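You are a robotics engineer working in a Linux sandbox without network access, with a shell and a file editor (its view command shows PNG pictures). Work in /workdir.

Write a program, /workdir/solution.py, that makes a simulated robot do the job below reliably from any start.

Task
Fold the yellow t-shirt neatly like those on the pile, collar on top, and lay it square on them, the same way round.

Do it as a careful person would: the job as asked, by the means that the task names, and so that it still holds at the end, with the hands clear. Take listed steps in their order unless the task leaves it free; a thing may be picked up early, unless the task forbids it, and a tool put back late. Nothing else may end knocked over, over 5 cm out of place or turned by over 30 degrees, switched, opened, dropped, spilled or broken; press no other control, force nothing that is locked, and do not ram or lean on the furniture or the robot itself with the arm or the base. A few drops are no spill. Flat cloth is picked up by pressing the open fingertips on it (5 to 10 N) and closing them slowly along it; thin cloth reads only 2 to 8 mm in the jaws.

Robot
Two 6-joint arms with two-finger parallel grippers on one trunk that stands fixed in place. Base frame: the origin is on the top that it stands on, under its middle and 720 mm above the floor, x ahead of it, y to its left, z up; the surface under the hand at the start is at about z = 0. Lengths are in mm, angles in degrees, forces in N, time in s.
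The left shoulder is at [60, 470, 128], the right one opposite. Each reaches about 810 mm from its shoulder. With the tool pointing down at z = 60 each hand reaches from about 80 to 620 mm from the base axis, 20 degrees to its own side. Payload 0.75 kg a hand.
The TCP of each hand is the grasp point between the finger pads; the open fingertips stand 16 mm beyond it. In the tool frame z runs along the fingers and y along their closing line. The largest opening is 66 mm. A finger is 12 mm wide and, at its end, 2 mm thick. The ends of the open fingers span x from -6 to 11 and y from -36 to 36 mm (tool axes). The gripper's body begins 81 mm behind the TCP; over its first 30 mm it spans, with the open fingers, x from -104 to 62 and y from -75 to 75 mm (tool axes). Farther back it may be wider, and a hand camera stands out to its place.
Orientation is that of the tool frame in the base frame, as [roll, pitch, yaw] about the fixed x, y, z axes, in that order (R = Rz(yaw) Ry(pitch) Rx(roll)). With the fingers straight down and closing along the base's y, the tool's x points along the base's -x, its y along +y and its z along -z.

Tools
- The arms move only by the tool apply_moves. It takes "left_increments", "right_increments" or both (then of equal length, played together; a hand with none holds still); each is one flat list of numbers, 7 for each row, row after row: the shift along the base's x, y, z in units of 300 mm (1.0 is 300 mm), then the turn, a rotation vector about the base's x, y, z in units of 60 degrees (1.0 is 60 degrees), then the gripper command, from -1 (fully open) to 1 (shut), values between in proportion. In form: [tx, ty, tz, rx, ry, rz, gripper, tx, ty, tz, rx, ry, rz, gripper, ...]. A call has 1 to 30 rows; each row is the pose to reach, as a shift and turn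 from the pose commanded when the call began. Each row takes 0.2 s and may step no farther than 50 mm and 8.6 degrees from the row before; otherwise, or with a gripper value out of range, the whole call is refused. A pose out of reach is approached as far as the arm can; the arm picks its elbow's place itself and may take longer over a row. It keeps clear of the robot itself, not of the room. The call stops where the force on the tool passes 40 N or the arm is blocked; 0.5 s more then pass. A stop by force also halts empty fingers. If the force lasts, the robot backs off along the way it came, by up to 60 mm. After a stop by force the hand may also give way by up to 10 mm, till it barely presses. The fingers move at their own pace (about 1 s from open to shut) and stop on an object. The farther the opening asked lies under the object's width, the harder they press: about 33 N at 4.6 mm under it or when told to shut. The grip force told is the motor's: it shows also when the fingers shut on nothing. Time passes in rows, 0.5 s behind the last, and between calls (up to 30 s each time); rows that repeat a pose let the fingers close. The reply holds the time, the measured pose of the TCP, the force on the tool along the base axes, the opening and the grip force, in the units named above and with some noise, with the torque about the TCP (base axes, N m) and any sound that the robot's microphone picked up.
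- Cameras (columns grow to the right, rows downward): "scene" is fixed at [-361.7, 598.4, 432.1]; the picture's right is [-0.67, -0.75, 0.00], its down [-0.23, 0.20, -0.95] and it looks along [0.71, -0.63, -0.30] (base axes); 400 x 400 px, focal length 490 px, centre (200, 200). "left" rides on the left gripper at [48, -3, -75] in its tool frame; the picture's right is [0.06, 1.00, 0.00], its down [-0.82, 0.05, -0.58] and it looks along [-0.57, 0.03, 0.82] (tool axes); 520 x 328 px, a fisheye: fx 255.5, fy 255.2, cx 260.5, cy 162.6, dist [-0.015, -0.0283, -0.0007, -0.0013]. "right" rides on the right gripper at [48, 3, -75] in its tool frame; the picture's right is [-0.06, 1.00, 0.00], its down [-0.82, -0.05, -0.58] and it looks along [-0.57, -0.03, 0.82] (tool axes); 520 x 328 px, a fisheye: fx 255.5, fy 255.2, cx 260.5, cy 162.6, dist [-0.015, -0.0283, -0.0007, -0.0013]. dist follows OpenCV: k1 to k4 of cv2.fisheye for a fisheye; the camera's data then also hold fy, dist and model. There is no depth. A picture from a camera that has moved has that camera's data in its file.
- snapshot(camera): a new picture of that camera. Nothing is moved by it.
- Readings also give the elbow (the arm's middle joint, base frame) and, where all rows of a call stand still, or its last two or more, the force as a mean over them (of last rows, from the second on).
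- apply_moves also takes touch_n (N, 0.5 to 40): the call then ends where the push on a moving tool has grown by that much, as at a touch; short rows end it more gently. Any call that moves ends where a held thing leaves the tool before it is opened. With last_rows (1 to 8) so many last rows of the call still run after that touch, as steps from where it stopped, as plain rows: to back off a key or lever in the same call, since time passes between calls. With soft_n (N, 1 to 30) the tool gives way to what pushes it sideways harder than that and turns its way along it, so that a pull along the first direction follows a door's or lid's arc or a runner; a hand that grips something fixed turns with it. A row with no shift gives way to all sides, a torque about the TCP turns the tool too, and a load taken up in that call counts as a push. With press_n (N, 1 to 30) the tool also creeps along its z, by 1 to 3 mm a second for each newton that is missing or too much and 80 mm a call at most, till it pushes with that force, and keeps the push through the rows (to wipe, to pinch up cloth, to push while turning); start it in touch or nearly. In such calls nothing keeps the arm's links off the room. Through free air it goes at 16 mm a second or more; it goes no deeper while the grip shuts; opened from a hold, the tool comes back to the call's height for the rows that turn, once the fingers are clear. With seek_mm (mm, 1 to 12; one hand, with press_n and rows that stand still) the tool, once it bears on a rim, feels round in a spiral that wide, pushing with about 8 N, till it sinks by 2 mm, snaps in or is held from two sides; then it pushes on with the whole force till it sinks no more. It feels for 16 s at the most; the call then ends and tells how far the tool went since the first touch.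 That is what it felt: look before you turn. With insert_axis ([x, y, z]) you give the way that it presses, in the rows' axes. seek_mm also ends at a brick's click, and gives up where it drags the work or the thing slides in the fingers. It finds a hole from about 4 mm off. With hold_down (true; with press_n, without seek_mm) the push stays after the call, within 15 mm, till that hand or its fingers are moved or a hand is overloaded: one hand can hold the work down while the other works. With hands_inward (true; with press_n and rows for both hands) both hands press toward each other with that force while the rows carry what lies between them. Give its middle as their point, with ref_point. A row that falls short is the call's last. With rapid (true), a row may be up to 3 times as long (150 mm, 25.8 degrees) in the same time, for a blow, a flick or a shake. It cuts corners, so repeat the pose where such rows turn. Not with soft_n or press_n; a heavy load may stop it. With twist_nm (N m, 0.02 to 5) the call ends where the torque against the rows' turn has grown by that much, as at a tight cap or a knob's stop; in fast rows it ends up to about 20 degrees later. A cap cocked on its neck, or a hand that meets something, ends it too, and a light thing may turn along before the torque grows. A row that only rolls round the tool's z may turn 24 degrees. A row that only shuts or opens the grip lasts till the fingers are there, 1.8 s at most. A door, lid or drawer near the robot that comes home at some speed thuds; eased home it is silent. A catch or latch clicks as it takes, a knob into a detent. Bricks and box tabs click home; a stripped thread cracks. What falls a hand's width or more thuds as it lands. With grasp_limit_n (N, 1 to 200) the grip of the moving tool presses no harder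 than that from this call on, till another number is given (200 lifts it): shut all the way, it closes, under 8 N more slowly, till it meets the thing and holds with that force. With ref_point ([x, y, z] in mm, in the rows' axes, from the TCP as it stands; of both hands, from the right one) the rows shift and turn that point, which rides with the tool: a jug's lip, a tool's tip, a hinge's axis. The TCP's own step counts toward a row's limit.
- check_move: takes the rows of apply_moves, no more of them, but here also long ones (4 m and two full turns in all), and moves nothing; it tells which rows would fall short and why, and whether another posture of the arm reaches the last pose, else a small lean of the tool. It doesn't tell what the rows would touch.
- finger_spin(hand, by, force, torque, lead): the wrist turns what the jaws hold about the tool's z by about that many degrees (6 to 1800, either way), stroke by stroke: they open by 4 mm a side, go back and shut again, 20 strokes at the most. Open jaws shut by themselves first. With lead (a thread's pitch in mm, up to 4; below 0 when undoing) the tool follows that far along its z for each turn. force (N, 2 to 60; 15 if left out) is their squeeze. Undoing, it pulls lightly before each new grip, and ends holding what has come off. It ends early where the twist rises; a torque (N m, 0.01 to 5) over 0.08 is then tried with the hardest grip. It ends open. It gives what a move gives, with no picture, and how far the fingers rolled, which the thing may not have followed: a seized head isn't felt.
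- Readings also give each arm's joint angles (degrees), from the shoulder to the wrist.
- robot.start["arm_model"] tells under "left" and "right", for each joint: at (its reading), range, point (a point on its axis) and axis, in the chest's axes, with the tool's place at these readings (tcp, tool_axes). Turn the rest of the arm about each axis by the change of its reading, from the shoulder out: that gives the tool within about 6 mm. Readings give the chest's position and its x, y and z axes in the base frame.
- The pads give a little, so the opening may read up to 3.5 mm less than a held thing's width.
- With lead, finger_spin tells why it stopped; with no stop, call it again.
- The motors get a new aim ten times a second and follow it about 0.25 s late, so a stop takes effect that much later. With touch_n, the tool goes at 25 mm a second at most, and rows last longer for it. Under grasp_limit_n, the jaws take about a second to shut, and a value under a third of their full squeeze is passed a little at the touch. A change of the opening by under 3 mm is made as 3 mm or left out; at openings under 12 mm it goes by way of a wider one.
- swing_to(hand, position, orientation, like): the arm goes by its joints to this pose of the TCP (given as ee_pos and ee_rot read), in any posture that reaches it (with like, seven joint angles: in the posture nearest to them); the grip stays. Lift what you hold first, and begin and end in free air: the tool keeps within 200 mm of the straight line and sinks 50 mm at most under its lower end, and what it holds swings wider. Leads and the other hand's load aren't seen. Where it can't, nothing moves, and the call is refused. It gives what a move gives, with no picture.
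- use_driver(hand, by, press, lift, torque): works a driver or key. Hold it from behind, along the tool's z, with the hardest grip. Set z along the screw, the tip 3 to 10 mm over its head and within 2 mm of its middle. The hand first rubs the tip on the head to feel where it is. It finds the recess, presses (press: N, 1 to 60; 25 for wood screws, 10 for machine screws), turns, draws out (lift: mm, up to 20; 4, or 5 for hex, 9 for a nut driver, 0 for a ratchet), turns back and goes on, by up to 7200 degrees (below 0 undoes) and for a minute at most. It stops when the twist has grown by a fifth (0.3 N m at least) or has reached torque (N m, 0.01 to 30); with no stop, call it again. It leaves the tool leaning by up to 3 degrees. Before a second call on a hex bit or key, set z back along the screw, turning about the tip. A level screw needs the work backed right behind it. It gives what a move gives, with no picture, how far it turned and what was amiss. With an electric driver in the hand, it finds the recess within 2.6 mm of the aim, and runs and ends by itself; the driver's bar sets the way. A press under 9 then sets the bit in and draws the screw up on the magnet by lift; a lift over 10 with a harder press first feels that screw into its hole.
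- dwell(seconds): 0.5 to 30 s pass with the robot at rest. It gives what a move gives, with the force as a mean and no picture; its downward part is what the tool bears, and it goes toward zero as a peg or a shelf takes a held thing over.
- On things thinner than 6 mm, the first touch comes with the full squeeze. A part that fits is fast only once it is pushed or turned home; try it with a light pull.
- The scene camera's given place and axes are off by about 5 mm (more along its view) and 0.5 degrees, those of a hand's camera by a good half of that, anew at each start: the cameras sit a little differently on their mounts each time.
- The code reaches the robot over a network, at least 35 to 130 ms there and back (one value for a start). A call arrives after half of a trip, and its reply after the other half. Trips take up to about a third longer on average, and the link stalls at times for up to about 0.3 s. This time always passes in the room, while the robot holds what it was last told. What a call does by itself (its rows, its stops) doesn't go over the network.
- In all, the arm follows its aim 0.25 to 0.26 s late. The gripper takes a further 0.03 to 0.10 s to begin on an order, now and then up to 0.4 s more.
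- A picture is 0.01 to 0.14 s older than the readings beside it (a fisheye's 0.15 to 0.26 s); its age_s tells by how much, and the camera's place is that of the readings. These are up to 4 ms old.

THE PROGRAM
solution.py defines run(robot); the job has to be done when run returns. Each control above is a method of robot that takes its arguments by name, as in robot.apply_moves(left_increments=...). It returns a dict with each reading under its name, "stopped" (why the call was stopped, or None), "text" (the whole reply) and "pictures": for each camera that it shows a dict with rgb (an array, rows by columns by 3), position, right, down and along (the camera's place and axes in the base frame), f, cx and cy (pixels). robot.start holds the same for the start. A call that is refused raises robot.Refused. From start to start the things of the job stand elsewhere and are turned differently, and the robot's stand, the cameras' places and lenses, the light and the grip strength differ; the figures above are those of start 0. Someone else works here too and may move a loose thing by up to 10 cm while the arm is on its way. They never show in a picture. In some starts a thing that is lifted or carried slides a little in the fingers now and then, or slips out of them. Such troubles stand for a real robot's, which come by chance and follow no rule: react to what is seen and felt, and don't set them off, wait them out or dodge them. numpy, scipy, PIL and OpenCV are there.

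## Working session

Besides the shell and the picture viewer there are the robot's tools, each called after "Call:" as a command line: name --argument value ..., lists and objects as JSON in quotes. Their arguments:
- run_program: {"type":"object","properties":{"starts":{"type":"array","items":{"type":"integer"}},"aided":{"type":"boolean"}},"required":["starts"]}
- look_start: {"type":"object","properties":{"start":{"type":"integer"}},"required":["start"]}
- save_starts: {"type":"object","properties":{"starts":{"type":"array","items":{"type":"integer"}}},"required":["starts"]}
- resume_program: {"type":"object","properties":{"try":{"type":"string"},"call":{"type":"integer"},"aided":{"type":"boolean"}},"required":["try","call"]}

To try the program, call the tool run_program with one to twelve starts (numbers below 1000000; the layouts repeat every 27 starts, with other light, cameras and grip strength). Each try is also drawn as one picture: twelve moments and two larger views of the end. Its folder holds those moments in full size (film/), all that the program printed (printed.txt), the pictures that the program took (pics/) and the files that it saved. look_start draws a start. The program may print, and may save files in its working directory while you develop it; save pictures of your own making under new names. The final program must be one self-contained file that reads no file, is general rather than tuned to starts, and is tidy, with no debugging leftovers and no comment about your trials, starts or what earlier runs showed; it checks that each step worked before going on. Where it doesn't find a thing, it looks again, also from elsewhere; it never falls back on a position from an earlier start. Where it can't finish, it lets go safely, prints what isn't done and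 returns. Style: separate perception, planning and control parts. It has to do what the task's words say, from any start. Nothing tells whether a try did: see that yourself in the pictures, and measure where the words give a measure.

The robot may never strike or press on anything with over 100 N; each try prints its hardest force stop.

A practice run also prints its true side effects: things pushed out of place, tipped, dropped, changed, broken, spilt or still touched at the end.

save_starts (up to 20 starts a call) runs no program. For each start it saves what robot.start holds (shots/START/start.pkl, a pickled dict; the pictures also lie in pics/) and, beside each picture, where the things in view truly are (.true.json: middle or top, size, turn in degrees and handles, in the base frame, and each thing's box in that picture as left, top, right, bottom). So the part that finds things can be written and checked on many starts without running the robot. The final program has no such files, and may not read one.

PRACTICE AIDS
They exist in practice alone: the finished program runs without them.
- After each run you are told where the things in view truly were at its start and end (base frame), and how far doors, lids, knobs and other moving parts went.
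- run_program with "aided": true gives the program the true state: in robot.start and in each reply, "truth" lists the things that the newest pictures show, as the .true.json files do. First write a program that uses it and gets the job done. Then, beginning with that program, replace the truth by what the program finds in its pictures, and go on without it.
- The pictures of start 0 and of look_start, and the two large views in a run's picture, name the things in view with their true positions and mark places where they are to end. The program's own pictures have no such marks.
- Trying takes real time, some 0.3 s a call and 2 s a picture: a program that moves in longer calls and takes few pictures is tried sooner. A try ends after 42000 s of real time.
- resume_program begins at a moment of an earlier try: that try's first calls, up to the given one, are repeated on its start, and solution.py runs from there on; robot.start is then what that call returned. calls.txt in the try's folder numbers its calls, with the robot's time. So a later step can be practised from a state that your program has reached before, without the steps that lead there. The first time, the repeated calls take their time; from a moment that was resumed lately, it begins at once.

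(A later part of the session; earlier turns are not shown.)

Call:
run_program --starts '[273,274,276,278,280,281,283,284,286,288,290,293]'

```text
start 273: the program ran to its end; ended at 1138 s after 627 calls; force stops 0; side effects: none; picture: runs/038_start273/film.png
truly, at the start (base frame, mm): yellow t-shirt middle [204.0, 82.0, 22.0], its own corners (two of the hem, then the upper outer ends) [[154.0, 58.0, 3.0], [208.0, 88.0, 2.0], [238.0, 20.0, 1.0], [158.0, 196.0, 1.0]], the middle of its top edge [249.0, 117.0, 2.0], 22% lying open; folded t-shirt middle [142.0, -238.0, 31.0], turned -72.0 degrees; folded t-shirt middle [145.0, -242.0, 10.0], turned -75.0 degrees
truly, at the end (base frame, mm): yellow t-shirt middle [133.0, -225.0, 56.0], its own corners (two of the hem, then the upper outer ends) [[204.0, -150.0, 50.0], [211.0, -222.0, 50.0], [122.0, -243.0, 55.0], [162.0, -244.0, 59.0]], the middle of its top edge [237.0, -180.0, 43.0], 27% lying open; folded t-shirt middle [144.0, -233.0, 31.0], turned -73.0 degrees; folded t-shirt middle [146.0, -237.0, 10.0], turned -75.0 degrees
Trailing the shirt from a corner
Laying it out by two corners
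Laying it out by its hem
Trailing the shirt from a corner
Trailing the shirt from a corner
Laying it out by two corners
Laying it out by two corners
Laying it out by two corners
Trailing the shirt from a corner
Laying it out by two corners
Laying it out by two corners
Laying it out by two corners
Trailing the shirt from a corner
Laying it out by two corners
Laying it out by two corners
Laying it out by two corners
Laying it out by its hem
Laying it out by two corners
Laying it out by its hem
Trailing the shirt from a corner
Laying it out by two corners
Laying it out by its hem
Folding in a side
Folding in a side
Folding it in half
Laying it on the pile
It measures 188 by 217 mm, and its edges lie within 19 mm of the pile's
The yellow t-shirt lies neatly folded on the pile.

start 274: the program ran to its end; ended at 325 s after 208 calls; force stops 0; side effects: none; picture: runs/038_start274/film.png
truly, at the start (base frame, mm): yellow t-shirt middle [167.0, -18.0, 22.0], its own corners (two of the hem, then the upper outer ends) [[121.0, -49.0, 3.0], [171.0, -11.0, 2.0], [210.0, -74.0, 1.0], [105.0, 88.0, 2.0]], the middle of its top edge [207.0, 24.0, 2.0], 22% lying open; folded t-shirt middle [136.0, -240.0, 31.0], turned -89.0 degrees; folded t-shirt middle [135.0, -249.0, 10.0], turned -91.0 degrees
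truly, at the end (base frame, mm): yellow t-shirt middle [122.0, -240.0, 56.0], its own corners (two of the hem, then the upper outer ends) [[176.0, -177.0, 45.0], [182.0, -269.0, 48.0], [100.0, -261.0, 58.0], [153.0, -271.0, 58.0]], the middle of its top edge [246.0, -222.0, 45.0], 28% lying open; folded t-shirt middle [136.0, -240.0, 31.0], turned -89.0 degrees; folded t-shirt middle [135.0, -249.0, 10.0], turned -91.0 degrees
Trailing the shirt from a corner
Laying it out by two corners
Laying it out by its hem
Folding in a side
Folding in a side
Folding it in half
Laying it on the pile
It measures 191 by 236 mm, and its edges lie within 9 mm of the pile's
The yellow t-shirt lies neatly folded on the pile.

start 276: the program ran to its end; ended at 680 s after 431 calls; force stops 0; side effects: none; picture: runs/038_start276/film.png
truly, at the start (base frame, mm): yellow t-shirt middle [152.0, 171.0, 22.0], its own corners (two of the hem, then the upper outer ends) [[103.0, 145.0, 3.0], [156.0, 177.0, 2.0], [188.0, 110.0, 1.0], [103.0, 284.0, 2.0]], the middle of its top edge [197.0, 208.0, 2.0], 22% lying open; folded t-shirt middle [144.0, -160.0, 31.0], turned -93.0 degrees; folded t-shirt middle [142.0, -171.0, 10.0], turned -96.0 degrees
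truly, at the end (base frame, mm): yellow t-shirt middle [124.0, -155.0, 57.0], its own corners (two of the hem, then the upper outer ends) [[186.0, -95.0, 47.0], [190.0, -223.0, 46.0], [144.0, -197.0, 49.0], [97.0, -47.0, 43.0]], the middle of its top edge [253.0, -143.0, 43.0], 29% lying open; folded t-shirt middle [144.0, -160.0, 31.0], turned -93.0 degrees; folded t-shirt middle [142.0, -171.0, 10.0], turned -96.0 degrees
truly, parts that move: spice box lid turns from 90 (shut) to 0 (open) degrees: 0 at the start, 0 to 0 on the way, 0 at the end; spice box left lid wing turns from 90 (shut) to 0 (open) degrees: 0 at the start, 0 to 0 on the way, 0 at the end; spice box back wall turns from 90 (shut) to 0 (open) degrees: -0 at the start, -0 to -0 on the way, -0 at the end; spice box left back ear turns from 90 (shut) to 0 (open) degrees: 0 at the start, 0 to 0 on the way, 0 at the end; spice box left side turns from 90 (shut) to 0 (open) degrees: -0 at the start, -0 to -0 on the way, -0 at the end
Trailing the shirt from a corner
Laying it out by two corners
Laying it out by its hem
Folding in a side
Folding in a side
Folding it in half
Starting again: the folded shirt is not square
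Trailing the shirt from a corner
Laying it out by two corners
Laying it out by two corners
Laying it out by two corners
Laying it out by its hem
Folding in a side
Folding in a side
Folding it in half
Laying it on the pile
It measures 204 by 235 mm, and its edges lie within 15 mm of the pile's
The yellow t-shirt lies neatly folded on the pile.

start 278: the program ran to its end; ended at 1874 s after 1045 calls; force stops 0; side effects: none; picture: runs/038_start278/film.png
truly, at the start (base frame, mm): yellow t-shirt middle [186.0, 27.0, 22.0], its own corners (two of the hem, then the upper outer ends) [[130.0, 24.0, 3.0], [192.0, 31.0, 2.0], [194.0, -43.0, 1.0], [187.0, 150.0, 2.0]], the middle of its top edge [241.0, 42.0, 2.0], 22% lying open; folded t-shirt middle [153.0, -246.0, 31.0], turned -89.0 degrees; folded t-shirt middle [152.0, -255.0, 10.0], turned -92.0 degrees
truly, at the end (base frame, mm): yellow t-shirt middle [396.0, 152.0, 17.0], its own corners (two of the hem, then the upper outer ends) [[476.0, 237.0, 2.0], [561.0, 357.0, 5.0], [409.0, 97.0, 1.0], [253.0, 54.0, 2.0]], the middle of its top edge [384.0, 56.0, 2.0], 44% lying open; folded t-shirt middle [154.0, -245.0, 31.0], turned -89.0 degrees; folded t-shirt middle [153.0, -253.0, 10.0], turned -91.0 degrees
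truly, parts that move: spice box left lid wing turns from 90 (shut) to 0 (open) degrees: 0 at the start, 0 to 0 on the way, 0 at the end; spice box left back ear turns from 90 (shut) to 0 (open) degrees: 0 at the start, 0 to 0 on the way, 0 at the end
Trailing the shirt from a corner
Laying it out by two corners
Laying it out by its hem
Folding in a side
Folding in a side
Folding it in half
Laying it on the pile
Starting again: the shirt does not lie square on the pile
Trailing the shirt from a corner
Laying it out by two corners
Laying it out by two corners
Laying it out by two corners
Trailing the shirt from a corner
Laying it out by two corners
Laying it out by two corners
Laying it out by two corners
Trailing the shirt from a corner
Laying it out by two corners
Laying it out by two corners
Laying it out by two corners
Trailing the shirt from a corner
Laying it out by two corners
Laying it out by two corners
Laying it out by two corners
Trailing the shirt from a corner
Laying it out by two corners
Laying it out by two corners
Laying it out by two corners
Trailing the shirt from a corner
Laying it out by two corners
Laying it out by two corners
Laying it out by two corners
Trailing the shirt from a corner
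Laying it out by two corners
Laying it out by two corners
Laying it out by its hem
Laying it out by two corners
Laying it out by its hem
Trailing the shirt from a corner
Laying it out by two corners
Laying it out by its hem
Laying it out by two corners
Laying it out by its hem
Setback: a hand fell short of its path
Laying it out by its hem
Trailing the shirt from a corner
Trailing the shirt from a corner
Not done: the yellow t-shirt has not been folded and laid on the pile.

start 280: the program ran to its end; ended at 1267 s after 734 calls; force stops 0; side effects: none; picture: runs/038_start280/film.png
truly, at the start (base frame, mm): yellow t-shirt middle [192.0, 25.0, 22.0], its own corners (two of the hem, then the upper outer ends) [[137.0, 24.0, 3.0], [199.0, 29.0, 2.0], [198.0, -45.0, 1.0], [199.0, 148.0, 2.0]], the middle of its top edge [249.0, 39.0, 2.0], 22% lying open; folded t-shirt middle [78.0, -207.0, 31.0], turned -73.0 degrees
truly, at the end (base frame, mm): yellow t-shirt middle [68.0, -205.0, 56.0], its own corners (two of the hem, then the upper outer ends) [[112.0, -124.0, 50.0], [160.0, -245.0, 45.0], [71.0, -244.0, 51.0], [55.0, -130.0, 61.0]], the middle of its top edge [188.0, -174.0, 43.0], 30% lying open; folded t-shirt middle [78.0, -207.0, 31.0], turned -73.0 degrees; folded t-shirt middle [80.0, -211.0, 10.0], turned -75.0 degrees
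Trailing the shirt from a corner
Laying it out by two corners
Laying it out by two corners
Laying it out by its hem
Folding in a side
Folding in a side
Folding it in half
Starting again: the folded shirt measures 213 by 230 mm
Trailing the shirt from a corner
Laying it out by two corners
Laying it out by two corners
Laying it out by two corners
Laying it out by its hem
Folding in a side
Folding in a side
Folding it in half
Starting again: something sticks out of the folded shirt
Trailing the shirt from a corner
Laying it out by two corners
Laying it out by two corners
Laying it out by two corners
Laying it out by its hem
Folding in a side
Folding in a side
Folding it in half
Starting again: the folded shirt is lumpy
Trailing the shirt from a corner
Laying it out by two corners
Laying it out by two corners
Laying it out by two corners
Laying it out by its hem
Folding in a side
Folding in a side
Folding it in half
Laying it on the pile
It measures 216 by 225 mm, and its edges lie within 20 mm of the pile's
Not done: the yellow t-shirt is on the pile, but the folded shirt measures 216 by 225 mm.

start 281: the program ran to its end; ended at 732 s after 420 calls; force stops 0; side effects: none; picture: runs/038_start281/film.png
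truly, at the start (base frame, mm): yellow t-shirt middle [160.0, 116.0, 22.0], its own corners (two of the hem, then the upper outer ends) [[123.0, 74.0, 3.0], [161.0, 123.0, 2.0], [215.0, 73.0, 1.0], [73.0, 203.0, 2.0]], the middle of its top edge [187.0, 167.0, 2.0], 22% lying open; folded t-shirt middle [122.0, -217.0, 31.0], turned -70.0 degrees; folded t-shirt middle [124.0, -223.0, 10.0], turned -72.0 degrees
truly, at the end (base frame, mm): yellow t-shirt middle [108.0, -227.0, 57.0], its own corners (two of the hem, then the upper outer ends) [[162.0, -156.0, 46.0], [197.0, -260.0, 52.0], [111.0, -232.0, 47.0], [85.0, -253.0, 50.0]], the middle of its top edge [190.0, -153.0, 44.0], 28% lying open; folded t-shirt middle [122.0, -217.0, 31.0], turned -70.0 degrees; folded t-shirt middle [124.0, -223.0, 10.0], turned -72.0 degrees
Trailing the shirt from a corner
Laying it out by two corners
Laying it out by its hem
Folding in a side
Folding in a side
Folding it in half
Laying it on the pile
Starting again: the folded shirt is not square
Trailing the shirt from a corner
Setback: the fingers caught too little cloth
Trailing the shirt from a corner
Laying it out by two corners
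Laying it out by two corners
Laying it out by two corners
Laying it out by its hem
Folding in a side
Folding in a side
Folding it in half
Laying it on the pile
It measures 197 by 223 mm, and its edges lie within 16 mm of the pile's
The yellow t-shirt lies neatly folded on the pile.

start 283: the program ran to its end; ended at 805 s after 451 calls; force stops 0; side effects: none; picture: runs/038_start283/film.png
truly, at the start (base frame, mm): yellow t-shirt middle [209.0, 184.0, 22.0], its own corners (two of the hem, then the upper outer ends) [[162.0, 154.0, 3.0], [212.0, 190.0, 2.0], [250.0, 127.0, 1.0], [149.0, 292.0, 2.0]], the middle of its top edge [250.0, 225.0, 2.0], 22% lying open; folded t-shirt middle [114.0, -205.0, 31.0], turned -105.0 degrees; folded t-shirt middle [110.0, -213.0, 10.0], turned -108.0 degrees
truly, at the end (base frame, mm): yellow t-shirt middle [103.0, -196.0, 60.0], its own corners (two of the hem, then the upper outer ends) [[176.0, -149.0, 43.0], [141.0, -266.0, 53.0], [72.0, -235.0, 55.0], [123.0, -122.0, 58.0]], the middle of its top edge [228.0, -212.0, 44.0], 29% lying open; folded t-shirt middle [114.0, -205.0, 31.0], turned -105.0 degrees; folded t-shirt middle [110.0, -213.0, 10.0], turned -108.0 degrees
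Trailing the shirt from a corner
Laying it out by two corners
Laying it out by its hem
Folding in a side
Folding in a side
Folding it in half
Starting again: the folded shirt is lumpy
Trailing the shirt from a corner
Laying it out by two corners
Laying it out by two corners
Laying it out by two corners
Trailing the shirt from a corner
Laying it out by two corners
Laying it out by its hem
Laying it out by two corners
Laying it out by its hem
Folding in a side
Folding in a side
Folding it in half
Laying it on the pile
It measures 201 by 228 mm, and its edges lie within 12 mm of the pile's
The yellow t-shirt lies neatly folded on the pile.

start 284: the program ran to its end; ended at 1929 s after 942 calls; force stops 0; side effects: none; picture: runs/038_start284/film.png
truly, at the start (base frame, mm): yellow t-shirt middle [41.0, 182.0, 22.0], its own corners (two of the hem, then the upper outer ends) [[-14.0, 182.0, 3.0], [48.0, 186.0, 2.0], [46.0, 112.0, 1.0], [49.0, 305.0, 2.0]], the middle of its top edge [98.0, 195.0, 2.0], 22% lying open
truly, at the end (base frame, mm): yellow t-shirt middle [337.0, 201.0, 15.0], its own corners (two of the hem, then the upper outer ends) [[338.0, 161.0, 2.0], [313.0, -1.0, 10.0], [194.0, 117.0, 2.0], [455.0, 428.0, 1.0]], the middle of its top edge [344.0, 261.0, 2.0], 41% lying open
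truly, parts that move: spice box left lid wing turns from 90 (shut) to 0 (open) degrees: 0 at the start, 0 to 0 on the way, 0 at the end; spice box left back ear turns from 90 (shut) to 0 (open) degrees: 0 at the start, 0 to 0 on the way, 0 at the end; spice box left side turns from 90 (shut) to 0 (open) degrees: -0 at the start, -0 to -0 on the way, -0 at the end
Trailing the shirt from a corner
Laying it out by two corners
Laying it out by its hem
Folding in a side
Folding in a side
Folding it in half
Starting again: the folded shirt is not square
Trailing the shirt from a corner
Laying it out by two corners
Laying it out by two corners
Laying it out by two corners
Trailing the shirt from a corner
Setback: stopped in row 1 (left hand): the held thing left the tool; the commanded pose is now the measured one
Trailing the shirt from a corner
Laying it out by two corners
Laying it out by two corners
Laying it out by two corners
Trailing the shirt from a corner
Laying it out by two corners
Laying it out by two corners
Laying it out by its hem
Laying it out by two corners
Laying it out by its hem
Trailing the shirt from a corner
Laying it out by two corners
Laying it out by its hem
Laying it out by two corners
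Laying it out by two corners
Laying it out by two corners
Laying it out by two corners
Laying it out by two corners
Laying it out by two corners
Laying it out by two corners
Laying it out by two corners
Laying it out by two corners
Laying it out by two corners
Laying it out by two corners
Laying it out by two corners
Laying it out by two corners
Laying it out by two corners
Laying it out by two corners
Laying it out by two corners
Laying it out by its hem
Trailing the shirt from a corner
Laying it out by two corners
Laying it out by its hem
Trailing the shirt from a corner
Not done: the yellow t-shirt has not been folded and laid on the pile.

start 286: the program ran to its end; ended at 315 s after 198 calls; force stops 0; side effects: none; picture: runs/038_start286/film.png
truly, at the start (base frame, mm): yellow t-shirt middle [203.0, 34.0, 22.0], its own corners (two of the hem, then the upper outer ends) [[165.0, -6.0, 3.0], [205.0, 41.0, 2.0], [257.0, -12.0, 1.0], [120.0, 125.0, 2.0]], the middle of its top edge [233.0, 84.0, 2.0], 22% lying open; folded t-shirt middle [161.0, -203.0, 31.0], turned -85.0 degrees; folded t-shirt middle [163.0, -209.0, 10.0], turned -88.0 degrees
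truly, at the end (base frame, mm): yellow t-shirt middle [146.0, -199.0, 57.0], its own corners (two of the hem, then the upper outer ends) [[198.0, -113.0, 51.0], [203.0, -237.0, 50.0], [189.0, -230.0, 51.0], [161.0, -222.0, 52.0]], the middle of its top edge [273.0, -159.0, 42.0], 29% lying open; folded t-shirt middle [161.0, -203.0, 31.0], turned -85.0 degrees; folded t-shirt middle [163.0, -209.0, 10.0], turned -88.0 degrees
Trailing the shirt from a corner
Laying it out by two corners
Laying it out by its hem
Folding in a side
Folding in a side
Folding it in half
Laying it on the pile
It measures 198 by 235 mm, and its edges lie within 11 mm of the pile's
The yellow t-shirt lies neatly folded on the pile.

start 288: the program ran to its end; ended at 1670 s after 891 calls; force stops 0; side effects: none; picture: runs/038_start288/film.png
truly, at the start (base frame, mm): yellow t-shirt middle [205.0, 48.0, 22.0], its own corners (two of the hem, then the upper outer ends) [[150.0, 39.0, 3.0], [210.0, 52.0, 2.0], [220.0, -21.0, 1.0], [194.0, 170.0, 2.0]], the middle of its top edge [259.0, 69.0, 2.0], 22% lying open; folded t-shirt middle [133.0, -219.0, 31.0], turned -83.0 degrees; folded t-shirt middle [135.0, -223.0, 10.0], turned -85.0 degrees
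truly, at the end (base frame, mm): yellow t-shirt middle [112.0, -215.0, 57.0], its own corners (two of the hem, then the upper outer ends) [[149.0, -157.0, 45.0], [186.0, -247.0, 45.0], [132.0, -239.0, 53.0], [88.0, -194.0, 46.0]], the middle of its top edge [244.0, -176.0, 44.0], 29% lying open; folded t-shirt middle [133.0, -219.0, 31.0], turned -83.0 degrees; folded t-shirt middle [135.0, -223.0, 10.0], turned -85.0 degrees
Trailing the shirt from a corner
Laying it out by two corners
Laying it out by its hem
Folding in a side
Folding in a side
Folding it in half
Starting again: the folded shirt measures 210 by 223 mm
Trailing the shirt from a corner
Laying it out by two corners
Laying it out by two corners
Laying it out by two corners
Laying it out by its hem
Laying it out by two corners
Laying it out by its hem
Setback: a hand fell short of its path
Setback: a hand fell short of its path
Laying it out by its hem
Setback: a hand fell short of its path
Setback: a hand fell short of its path
Setback: a hand fell short of its path
Laying it out by its hem
Setback: a hand fell short of its path
Trailing the shirt from a corner
Laying it out by two corners
Laying it out by two corners
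Laying it out by two corners
Setback: the shirt is no longer where it was seen
Trailing the shirt from a corner
Laying it out by two corners
Laying it out by two corners
Laying it out by two corners
Trailing the shirt from a corner
Laying it out by two corners
Laying it out by two corners
Laying it out by its hem
Laying it out by two corners
Laying it out by its hem
Setback: a hand fell short of its path
Laying it out by its hem
Setback: a hand fell short of its path
Laying it out by its hem
Trailing the shirt from a corner
Laying it out by two corners
Laying it out by two corners
Laying it out by its hem
Folding in a side
Folding in a side
Folding it in half
Laying it on the pile
It measures 193 by 236 mm, and its edges lie within 11 mm of the pile's
The yellow t-shirt lies neatly folded on the pile.

start 290: the program ran to its end; ended at 365 s after 211 calls; force stops 0; side effects: none; picture: runs/038_start290/film.png
truly, at the start (base frame, mm): yellow t-shirt middle [120.0, 185.0, 22.0], its own corners (two of the hem, then the upper outer ends) [[72.0, 157.0, 3.0], [123.0, 191.0, 2.0], [159.0, 127.0, 1.0], [64.0, 295.0, 2.0]], the middle of its top edge [162.0, 224.0, 2.0], 22% lying open; folded t-shirt middle [111.0, -218.0, 31.0], turned -106.0 degrees; folded t-shirt middle [106.0, -225.0, 10.0], turned -109.0 degrees
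truly, at the end (base frame, mm): yellow t-shirt middle [92.0, -213.0, 57.0], its own corners (two of the hem, then the upper outer ends) [[155.0, -175.0, 45.0], [119.0, -298.0, 54.0], [94.0, -298.0, 69.0], [95.0, -233.0, 56.0]], the middle of its top edge [210.0, -223.0, 43.0], 28% lying open; folded t-shirt middle [111.0, -218.0, 31.0], turned -106.0 degrees; folded t-shirt middle [106.0, -225.0, 10.0], turned -109.0 degrees
truly, parts that move: spice box left lid wing turns from 90 (shut) to 0 (open) degrees: 0 at the start, 0 to 0 on the way, 0 at the end
Trailing the shirt from a corner
Laying it out by two corners
Laying it out by its hem
Folding in a side
Folding in a side
Folding it in half
Laying it on the pile
It measures 189 by 228 mm, and its edges lie within 9 mm of the pile's
The yellow t-shirt lies neatly folded on the pile.

start 293: the program ran to its end; ended at 467 s after 283 calls; force stops 0; side effects: none; picture: runs/038_start293/film.png
truly, at the start (base frame, mm): yellow t-shirt middle [146.0, 113.0, 22.0], its own corners (two of the hem, then the upper outer ends) [[101.0, 80.0, 3.0], [149.0, 120.0, 2.0], [191.0, 59.0, 1.0], [79.0, 217.0, 2.0]], the middle of its top edge [184.0, 157.0, 2.0], 22% lying open; folded t-shirt middle [141.0, -254.0, 31.0], turned -85.0 degrees; folded t-shirt middle [143.0, -259.0, 10.0], turned -88.0 degrees
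truly, at the end (base frame, mm): yellow t-shirt middle [132.0, -245.0, 57.0], its own corners (two of the hem, then the upper outer ends) [[190.0, -200.0, 49.0], [211.0, -277.0, 49.0], [162.0, -308.0, 55.0], [130.0, -182.0, 52.0]], the middle of its top edge [248.0, -206.0, 43.0], 28% lying open; folded t-shirt middle [142.0, -247.0, 31.0], turned -84.0 degrees; folded t-shirt middle [144.0, -252.0, 10.0], turned -86.0 degrees
truly, parts that move: spice box left lid wing turns from 90 (shut) to 0 (open) degrees: 0 at the start, 0 to 0 on the way, 0 at the end; spice box left back ear turns from 90 (shut) to 0 (open) degrees: 0 at the start, 0 to 0 on the way, 0 at the end; spice box left side turns from 90 (shut) to 0 (open) degrees: -0 at the start, -0 to -0 on the way, -0 at the end
Trailing the shirt from a corner
Laying it out by two corners
Laying it out by its hem
Trailing the shirt from a corner
Laying it out by two corners
Laying it out by two corners
Laying it out by its hem
Folding in a side
Folding in a side
Folding it in half
Laying it on the pile
It measures 195 by 227 mm, and its edges lie within 15 mm of the pile's
The yellow t-shirt lies neatly folded on the pile.
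```

Call:
save_starts --starts '[273,274,276,278,280,281,283,284,286,288,290,293]'

```text
shots/273: start.pkl, pics/000_scene.true.json, pics/000_right.true.json, pics/000_left.true.json
shots/274: start.pkl, pics/000_scene.true.json, pics/000_right.true.json, pics/000_left.true.json
shots/276: start.pkl, pics/000_scene.true.json, pics/000_right.true.json, pics/000_left.true.json
shots/278: start.pkl, pics/000_scene.true.json, pics/000_right.true.json, pics/000_left.true.json
shots/280: start.pkl, pics/000_scene.true.json, pics/000_right.true.json, pics/000_left.true.json
shots/281: start.pkl, pics/000_scene.true.json, pics/000_right.true.json, pics/000_left.true.json
shots/283: start.pkl, pics/000_scene.true.json, pics/000_right.true.json, pics/000_left.true.json
shots/284: start.pkl, pics/000_scene.true.json, pics/000_right.true.json, pics/000_left.true.json
shots/286: start.pkl, pics/000_scene.true.json, pics/000_right.true.json, pics/000_left.true.json
shots/288: start.pkl, pics/000_scene.true.json, pics/000_right.true.json, pics/000_left.true.json
shots/290: start.pkl, pics/000_scene.true.json, pics/000_right.true.json, pics/000_left.true.json
shots/293: start.pkl, pics/000_scene.true.json, pics/000_right.true.json, pics/000_left.true.json
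```

```bash
cd /workdir/dev; export OMP_NUM_THREADS=1; (timeout 570 python3 off.py 38 278 280 273 276 274 286 > /tmp/o1.txt 2>&1 & timeout 570 python3 off.py 38 284 288 283 281 293 290 > /tmp/o2.txt 2>&1; wait); cat /tmp/o1.txt /tmp/o2.txt | sed -E 's/\(6\)//g' | cut -c1-700; cat /tmp/st.py /tmp/fin.py /tmp/pk.py | cut -c1-250
```

```text
278 [ 148.6 -242.7] 0 180 217 38.0 [376.  84.] 117.5 0:drag(14) 1:ends(14) 2:hem 3:side 4:side 5:half 6:pile(10) 7:drag(18) 8:ends(14) 9:ends 10:ends 11:drag 12:ends(14) 13:ends 14:ends 15:drag 16:ends(14) 17:ends 18:ends 19:drag 20:ends(14) 21:ends 22:ends 23:drag 24:ends(14) 25:ends 26:ends 27:drag 28:ends(14) 29:ends 30:ends 31:drag 32:ends(14) 33:ends 34:hem 35:ends 36:hem 37:drag 38:ends(14) 39:hem 40:ends 41:hem 42:hem 43:drag 44:drag(14)
280 [  82.3 -207.9] 18 180 220 38.0 [376.  84.] 117.5 0:drag 1:ends 2:ends 3:hem 4:side 5:side 6:half 7:drag(10) 8:ends(14) 9:ends 10:ends 11:hem(14) 12:side 13:side 14:half 15:drag(10) 16:ends(14) 17:ends 18:ends 19:hem(14) 20:side 21:side 22:half 23:drag(10) 24:ends 25:ends 26:ends(14) 27:hem 28:side 29:side 30:half 31:pile(10) 32:-(10)
273 [ 144.3 -236.2] 18 179 217 38.0 [376.  84.] 117.5 0:drag(14) 1:ends(14) 2:hem 3:drag 4:drag(14) 5:ends(14) 6:ends 7:ends 8:drag 9:ends(14) 10:ends 11:ends 12:drag 13:ends(14) 14:ends 15:ends 16:hem 17:ends 18:hem 19:drag 20:ends(14) 21:hem 22:side 23:side 24:half 25:pile(10) 26:-(10)
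276 [ 135.9 -156.7] -1 180 222 38.0 [376.  84.] 117.5 0:drag(14) 1:ends(14) 2:hem(14) 3:side 4:side 5:half 6:drag(10) 7:ends(14) 8:ends(14) 9:ends(14) 10:hem(14) 11:side 12:side 13:half 14:pile(10) 15:-(18)
274 [ 137.4 -235.9] 2 181 219 38.0 [376.  84.] 117.5 0:drag(14) 1:ends(14) 2:hem 3:side 4:side 5:half 6:pile(10) 7:-(10)
286 [ 160.6 -199.9] 6 180 220 38.0 [376.  84.] 117.5 0:drag 1:ends(14) 2:hem 3:side 4:side 5:half 6:pile(10) 7:-(10)
284 [  -5.8 -175.7] -10 181 217 41.0 [296.   4.] 90.0 0:drag(14) 1:ends 2:hem 3:side 4:side 5:half 6:drag(10) 7:ends 8:ends 9:ends 10:drag 11:drag 12:ends 13:ends 14:ends 15:drag 16:ends 17:ends 18:hem 19:ends 20:hem 21:drag 22:ends(14) 23:hem 24:ends 25:ends 26:ends 27:ends 28:ends 29:ends 30:ends 31:ends 32:ends 33:ends 34:ends 35:ends 36:ends 37:ends 38:ends 39:ends 40:hem 41:drag 42:ends(14) 43:hem 44:drag
288 [ 136.3 -214.6] 9 180 220 38.0 [376.  84.] 117.5 0:drag 1:ends(14) 2:hem 3:side 4:side 5:half 6:drag(10) 7:ends(14) 8:ends 9:ends 10:hem 11:ends 12:hem 13:hem 14:hem 15:drag 16:ends(14) 17:ends 18:ends 19:drag 20:ends(14) 21:ends 22:ends 23:drag 24:ends(14) 25:ends 26:hem 27:ends 28:hem 29:hem 30:hem 31:drag 32:ends(14) 33:ends 34:hem 35:side 36:side 37:half 38:pile(10) 39:-(10)
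283 [ 116.8 -201.6] -16 180 217 41.0 [376.  84.] 117.5 0:drag(14) 1:ends(14) 2:hem 3:side 4:side 5:half 6:drag(10) 7:ends 8:ends 9:ends 10:drag 11:ends(14) 12:hem 13:ends 14:hem 15:side 16:side 17:half 18:pile(10) 19:-(10)
281 [ 121.1 -221.9] 21 179 218 38.0 [376.  84.] 117.5 0:drag(14) 1:ends(14) 2:hem 3:side 4:side 5:half 6:pile(10) 7:drag(10) 8:drag(14) 9:ends 10:ends 11:ends 12:hem 13:side 14:side 15:half 16:pile(10) 17:-(10)
293 [ 140.6 -252.4] 5 180 218 38.0 [376.  84.] 117.5 0:drag 1:ends(14) 2:hem 3:drag 4:ends(14) 5:ends 6:hem 7:side 8:side 9:half 10:pile(10) 11:-(10)
290 [ 106.5 -216.4] -16 181 219 38.0 [376.  84.] 117.5 0:drag(14) 1:ends(14) 2:hem 3:side 4:side 5:half 6:pile(10) 7:-(10)
import sys; sys.path.insert(0,'/workdir/dev')
from off import *
n=int(sys.argv[1]); st=int(sys.argv[2]); lo,hi=int(sys.argv[3]),int(sys.argv[4]); ims=[]
R=Run(n,st)
for i in range(lo,min(hi,len(R.looks))):
    t=Top(R.views(i),4,x=(-140,680),y=(-380,440),res=2.6); t.im=t.im[:315,:315].copy(); t.text(f"{st}#{i} > {SHORT[R.looks[i]['next']]}")
    for f in R.looks[i]['hover']:
        v=R.view(f,False); tip=R.arms[f[1]].links(v.joints).tip; cv2.circle(t.im,t.px(tip),3,(255,0,0) if f[1]=='left' else (0,0,255),1)
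    ims.append(t.im)
save(tile(ims,5),'a')
import sys; sys.path.insert(0,'/workdir/dev')
from off import *
n=int(sys.argv[1]); ims=[]
for st in map(int,sys.argv[2:]):
    R=Run(n,st); V=R.views(len(R.looks)-1); p=follow_pile(V,R.room.pile,R.room.pile_top) or R.room.pile
    O=Outline(V,R.room.pile_top+14); K=Packet(O,p.heading,p)
    im,px=upright(V,p,R.room.pile_top+16.,res=.75); cv2.rectangle(im,px([-94,-114]),px([94,114]),(255,255,255))
    g=K.gaps()
    print(st,f'{K.box.width:.0f}x{K.box.length:.0f} off {K.offset():.0f} turn {wrap(K.box.heading-p.heading):.1f} fill {O.area/K.box.width/K.box.length:.2f} gaps {g.max():.0f}/{np.median(g,0).max():.0f}',K.fold_flaw(1),K.place_flaw(1),len(V))
    cv2.putText(im,f"{st}",(2,14),0,.5,(255,255,255)); ims.append(im)
save(tile(ims,3),'a')
import sys; sys.path.insert(0,'/workdir/dev')
from off import *
n=int(sys.argv[1]); ims=[]
def up(V,B,h,hx,hy,res=1.3):
    X,Y=np.meshgrid(np.arange(-hx,hx,res),np.arange(hy,-hy,-res)); P=at_height(B.place(np.stack([X,Y],-1)),h); acc=tot=0
    for v in V:
        rgb,o=v.sample(P,v.picture['rgb'],v.open); w=(v.weight(P)**4*(o>.99))[...,None]; acc=acc+rgb*w; tot=tot+w
    return np.ascontiguousarray((acc/(tot+1e-30)).astype(np.uint8)),lambda l:(int((l[0]+hx)/res),int((hy-l[1])/res))
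def hov(R,k,B,im,px):
    for f in k['hover']:
        v=R.view(f,False); L=R.arms[f[1]].links(v.joints); a=L.tip[:2]; y=L.tool[:2,1]; cv2.line(im,px(B.local(a-25*y)),px(B.local(a+25*y)),(255,0,0) if f[1]=='left' else (0,0,255),1)
T=lambda im,t,y=12: cv2.putText(im,t,(2,y),0,.42,(255,255,255))
for st in map(int,sys.argv[2:]):
    R=Run(n,st)
    for i,k in enumerate(R.looks):
        if SHORT[k['next']]!='half': continue
        O=Outline(R.views(i),8.); S=O.long_box(R.placement.frame.heading); a,px=up(R.views(i),S,12,125,240,res=1.2); hov(R,k,S,a,px); T(a,f'{st}#{i} {S.width:.0f}x{S.length:.0f}')
        O=Outline(R.views(i+1),14.); K=Packet(O,S.heading+180,R.room.pile); B=K.box; b,px=up(R.views(i+1),B,18,140,140,1.4); g=K.gaps()
        T(b,f'{B.width:.0f}x{B.length:.0f} f{O.area/B.width/B.length:.2f} g{g.max():.0f} z{loft(O.views,B):.0f}'); c=b*0
        if SHORT[R.looks[i+1]['next']]=='pile':
            hov(R,R.looks[i+1],B,b,px)
            if i+2<len(R.looks):
                V=R.views(i+2); p=R.room.pile; O=Outline(V,R.room.pile_top+14); K=Packet(O,p.heading,p); B=K.box; g=K.gaps(); c,px=up(V,p,R.room.pile_top+16,140,140,1.4)
                cv2.rectangle(c,px([-94,-114]),px([94,114]),(255,255,255)); T(c,f'{B.width:.0f}x{B.length:.0f} f{O.area/B.width/B.length:.2f} g{g.max():.0f}')
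        ims.append(np.hstack([a[:400],np.vstack([b[:200,:200],c[:200,:200]])]))
save(tile(ims,4),'a')
```

```bash
cd /workdir/dev; python3 /tmp/fin.py 38 273 274 276 280 281 283 286 288 290 293; cp ../pics/a.png ../pics/fin38.png; python3 /tmp/st.py 38 278 7 27
```

```text
273 188x217 off 19 turn 1.1 fill 0.92 gaps 6/4 None None 10
274 191x236 off 10 turn 1.9 fill 0.90 gaps 12/4 None None 10
276 204x235 off 17 turn 3.3 fill 0.88 gaps 19/11 something sticks out of the folded shirt None 18
280 216x225 off 20 turn -5.8 fill 0.89 gaps 26/5 the folded shirt measures 216 by 225 mm the shirt's edges do not lie over those of the pile 10
281 197x223 off 15 turn 5.5 fill 0.90 gaps 8/2 None None 10
283 201x228 off 11 turn 7.0 fill 0.89 gaps 15/4 None None 10
286 199x235 off 12 turn 3.8 fill 0.90 gaps 12/7 None None 10
288 193x236 off 12 turn 5.6 fill 0.89 gaps 9/5 None None 10
290 190x229 off 10 turn 5.4 fill 0.91 gaps 7/3 None None 10
293 195x227 off 16 turn 5.3 fill 0.91 gaps 11/4 None None 10
```

View /workdir/pics/fin38.png

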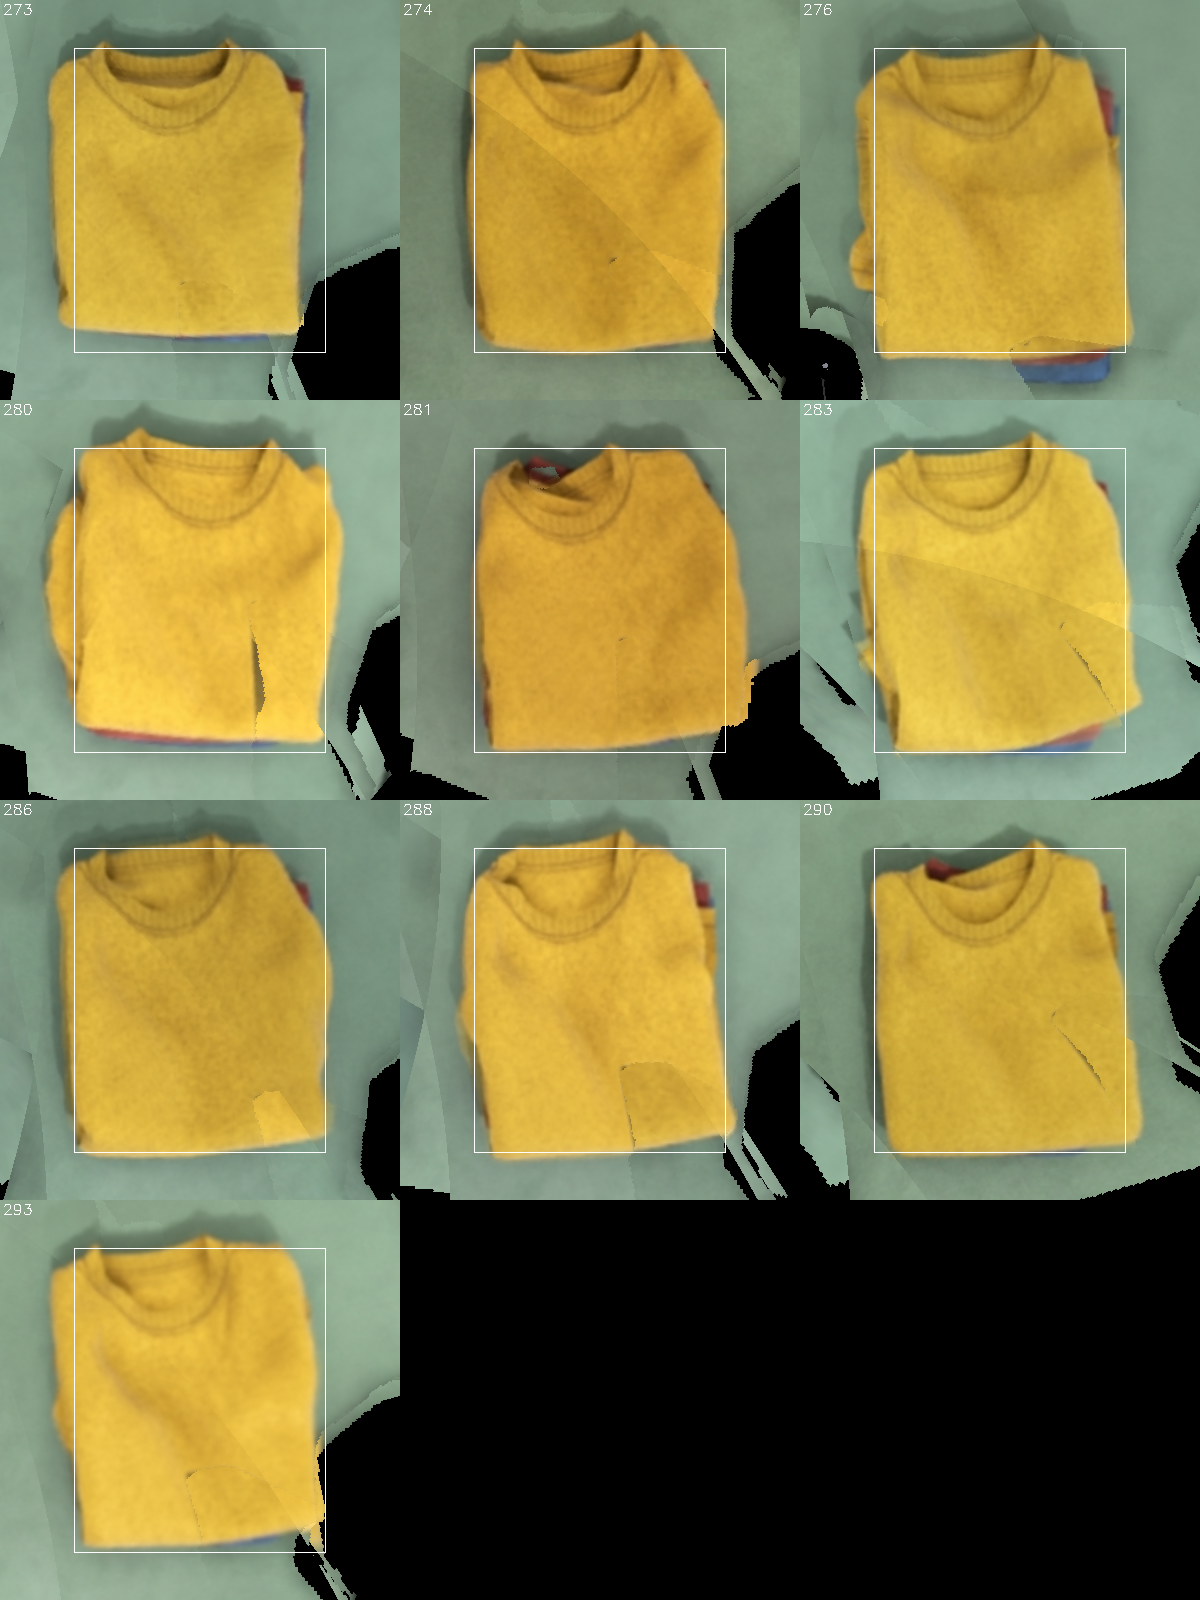

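View /workdir/pics/a.png

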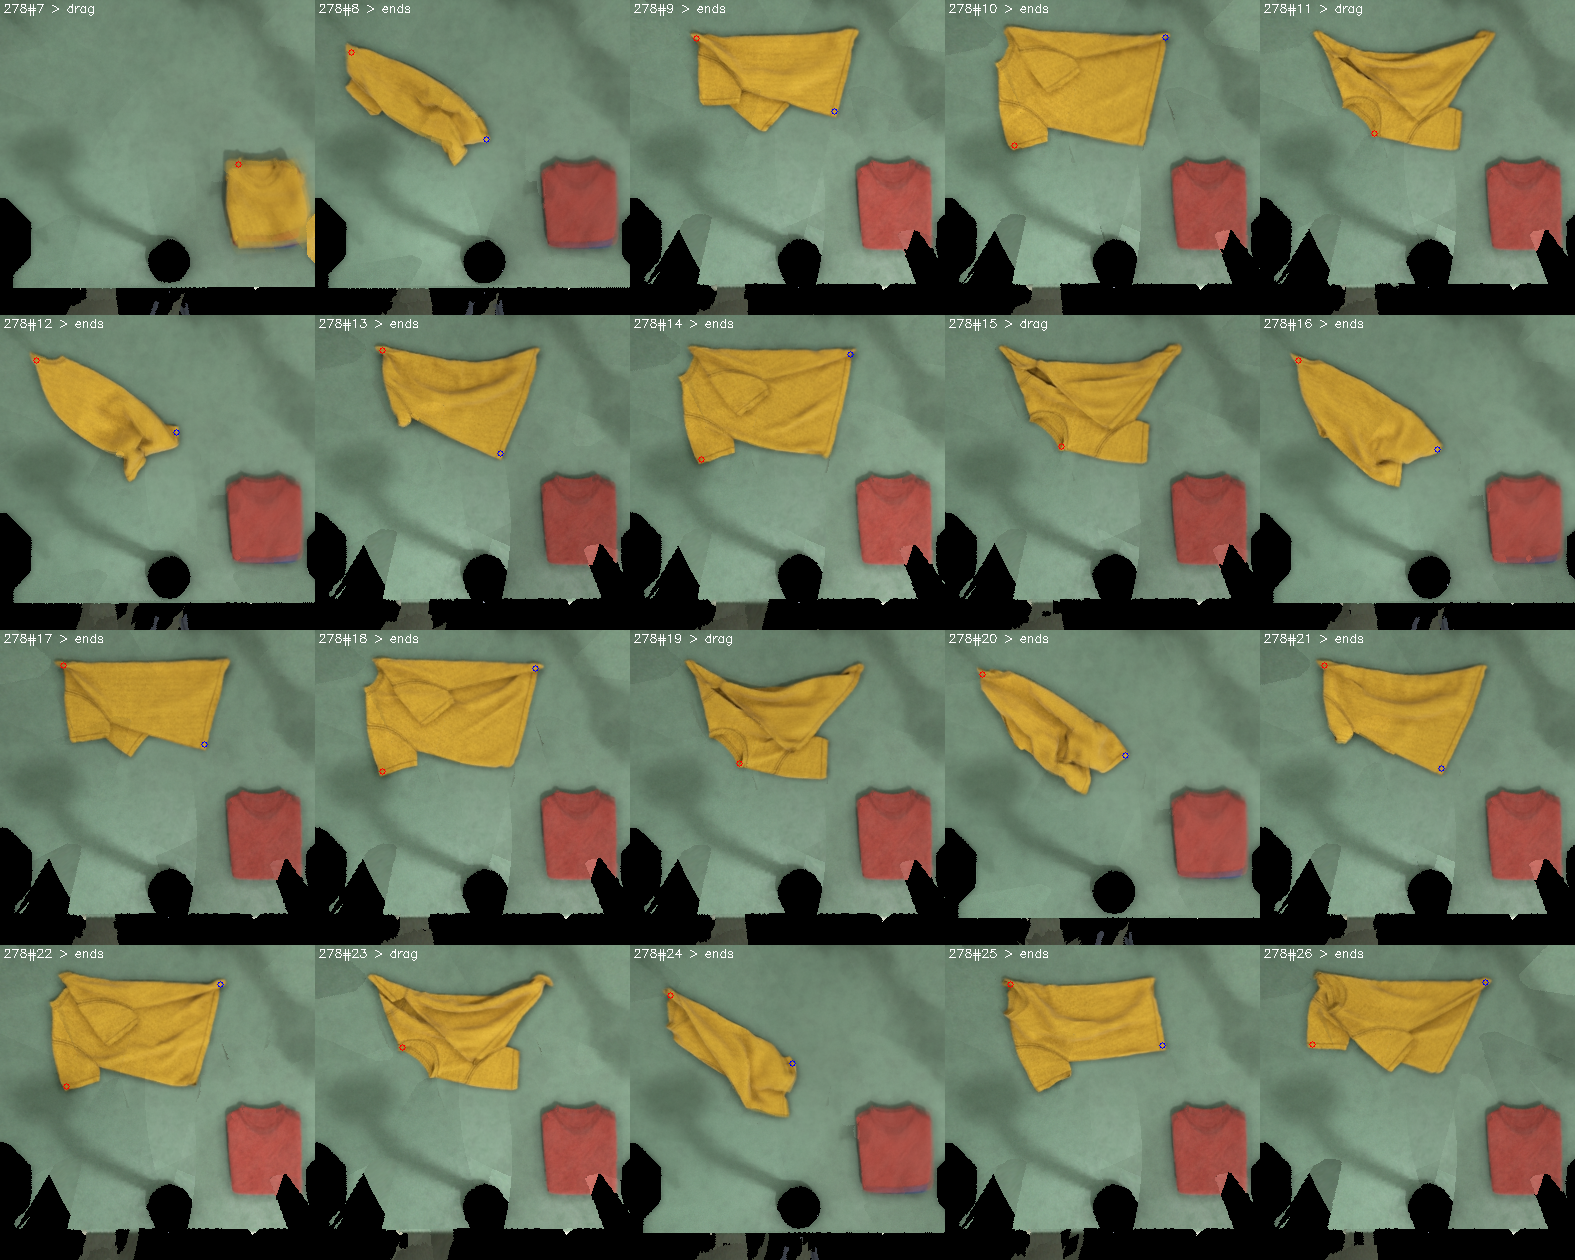

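```bash
cd /workdir/dev; export OMP_NUM_THREADS=1; sed -e "s/save(tile(ims,5),'a')/save(tile(ims,5),sys.argv[5] if len(sys.argv)>5 else 'a')/" -i /tmp/st.py; (python3 /tmp/st.py 38 278 27 47 b & python3 /tmp/st.py 38 273 2 22 c; wait; python3 /tmp/st.py 38 284 6 26 d & python3 /tmp/st.py 38 288 7 32 e; wait)
```

```text
(no output)
```

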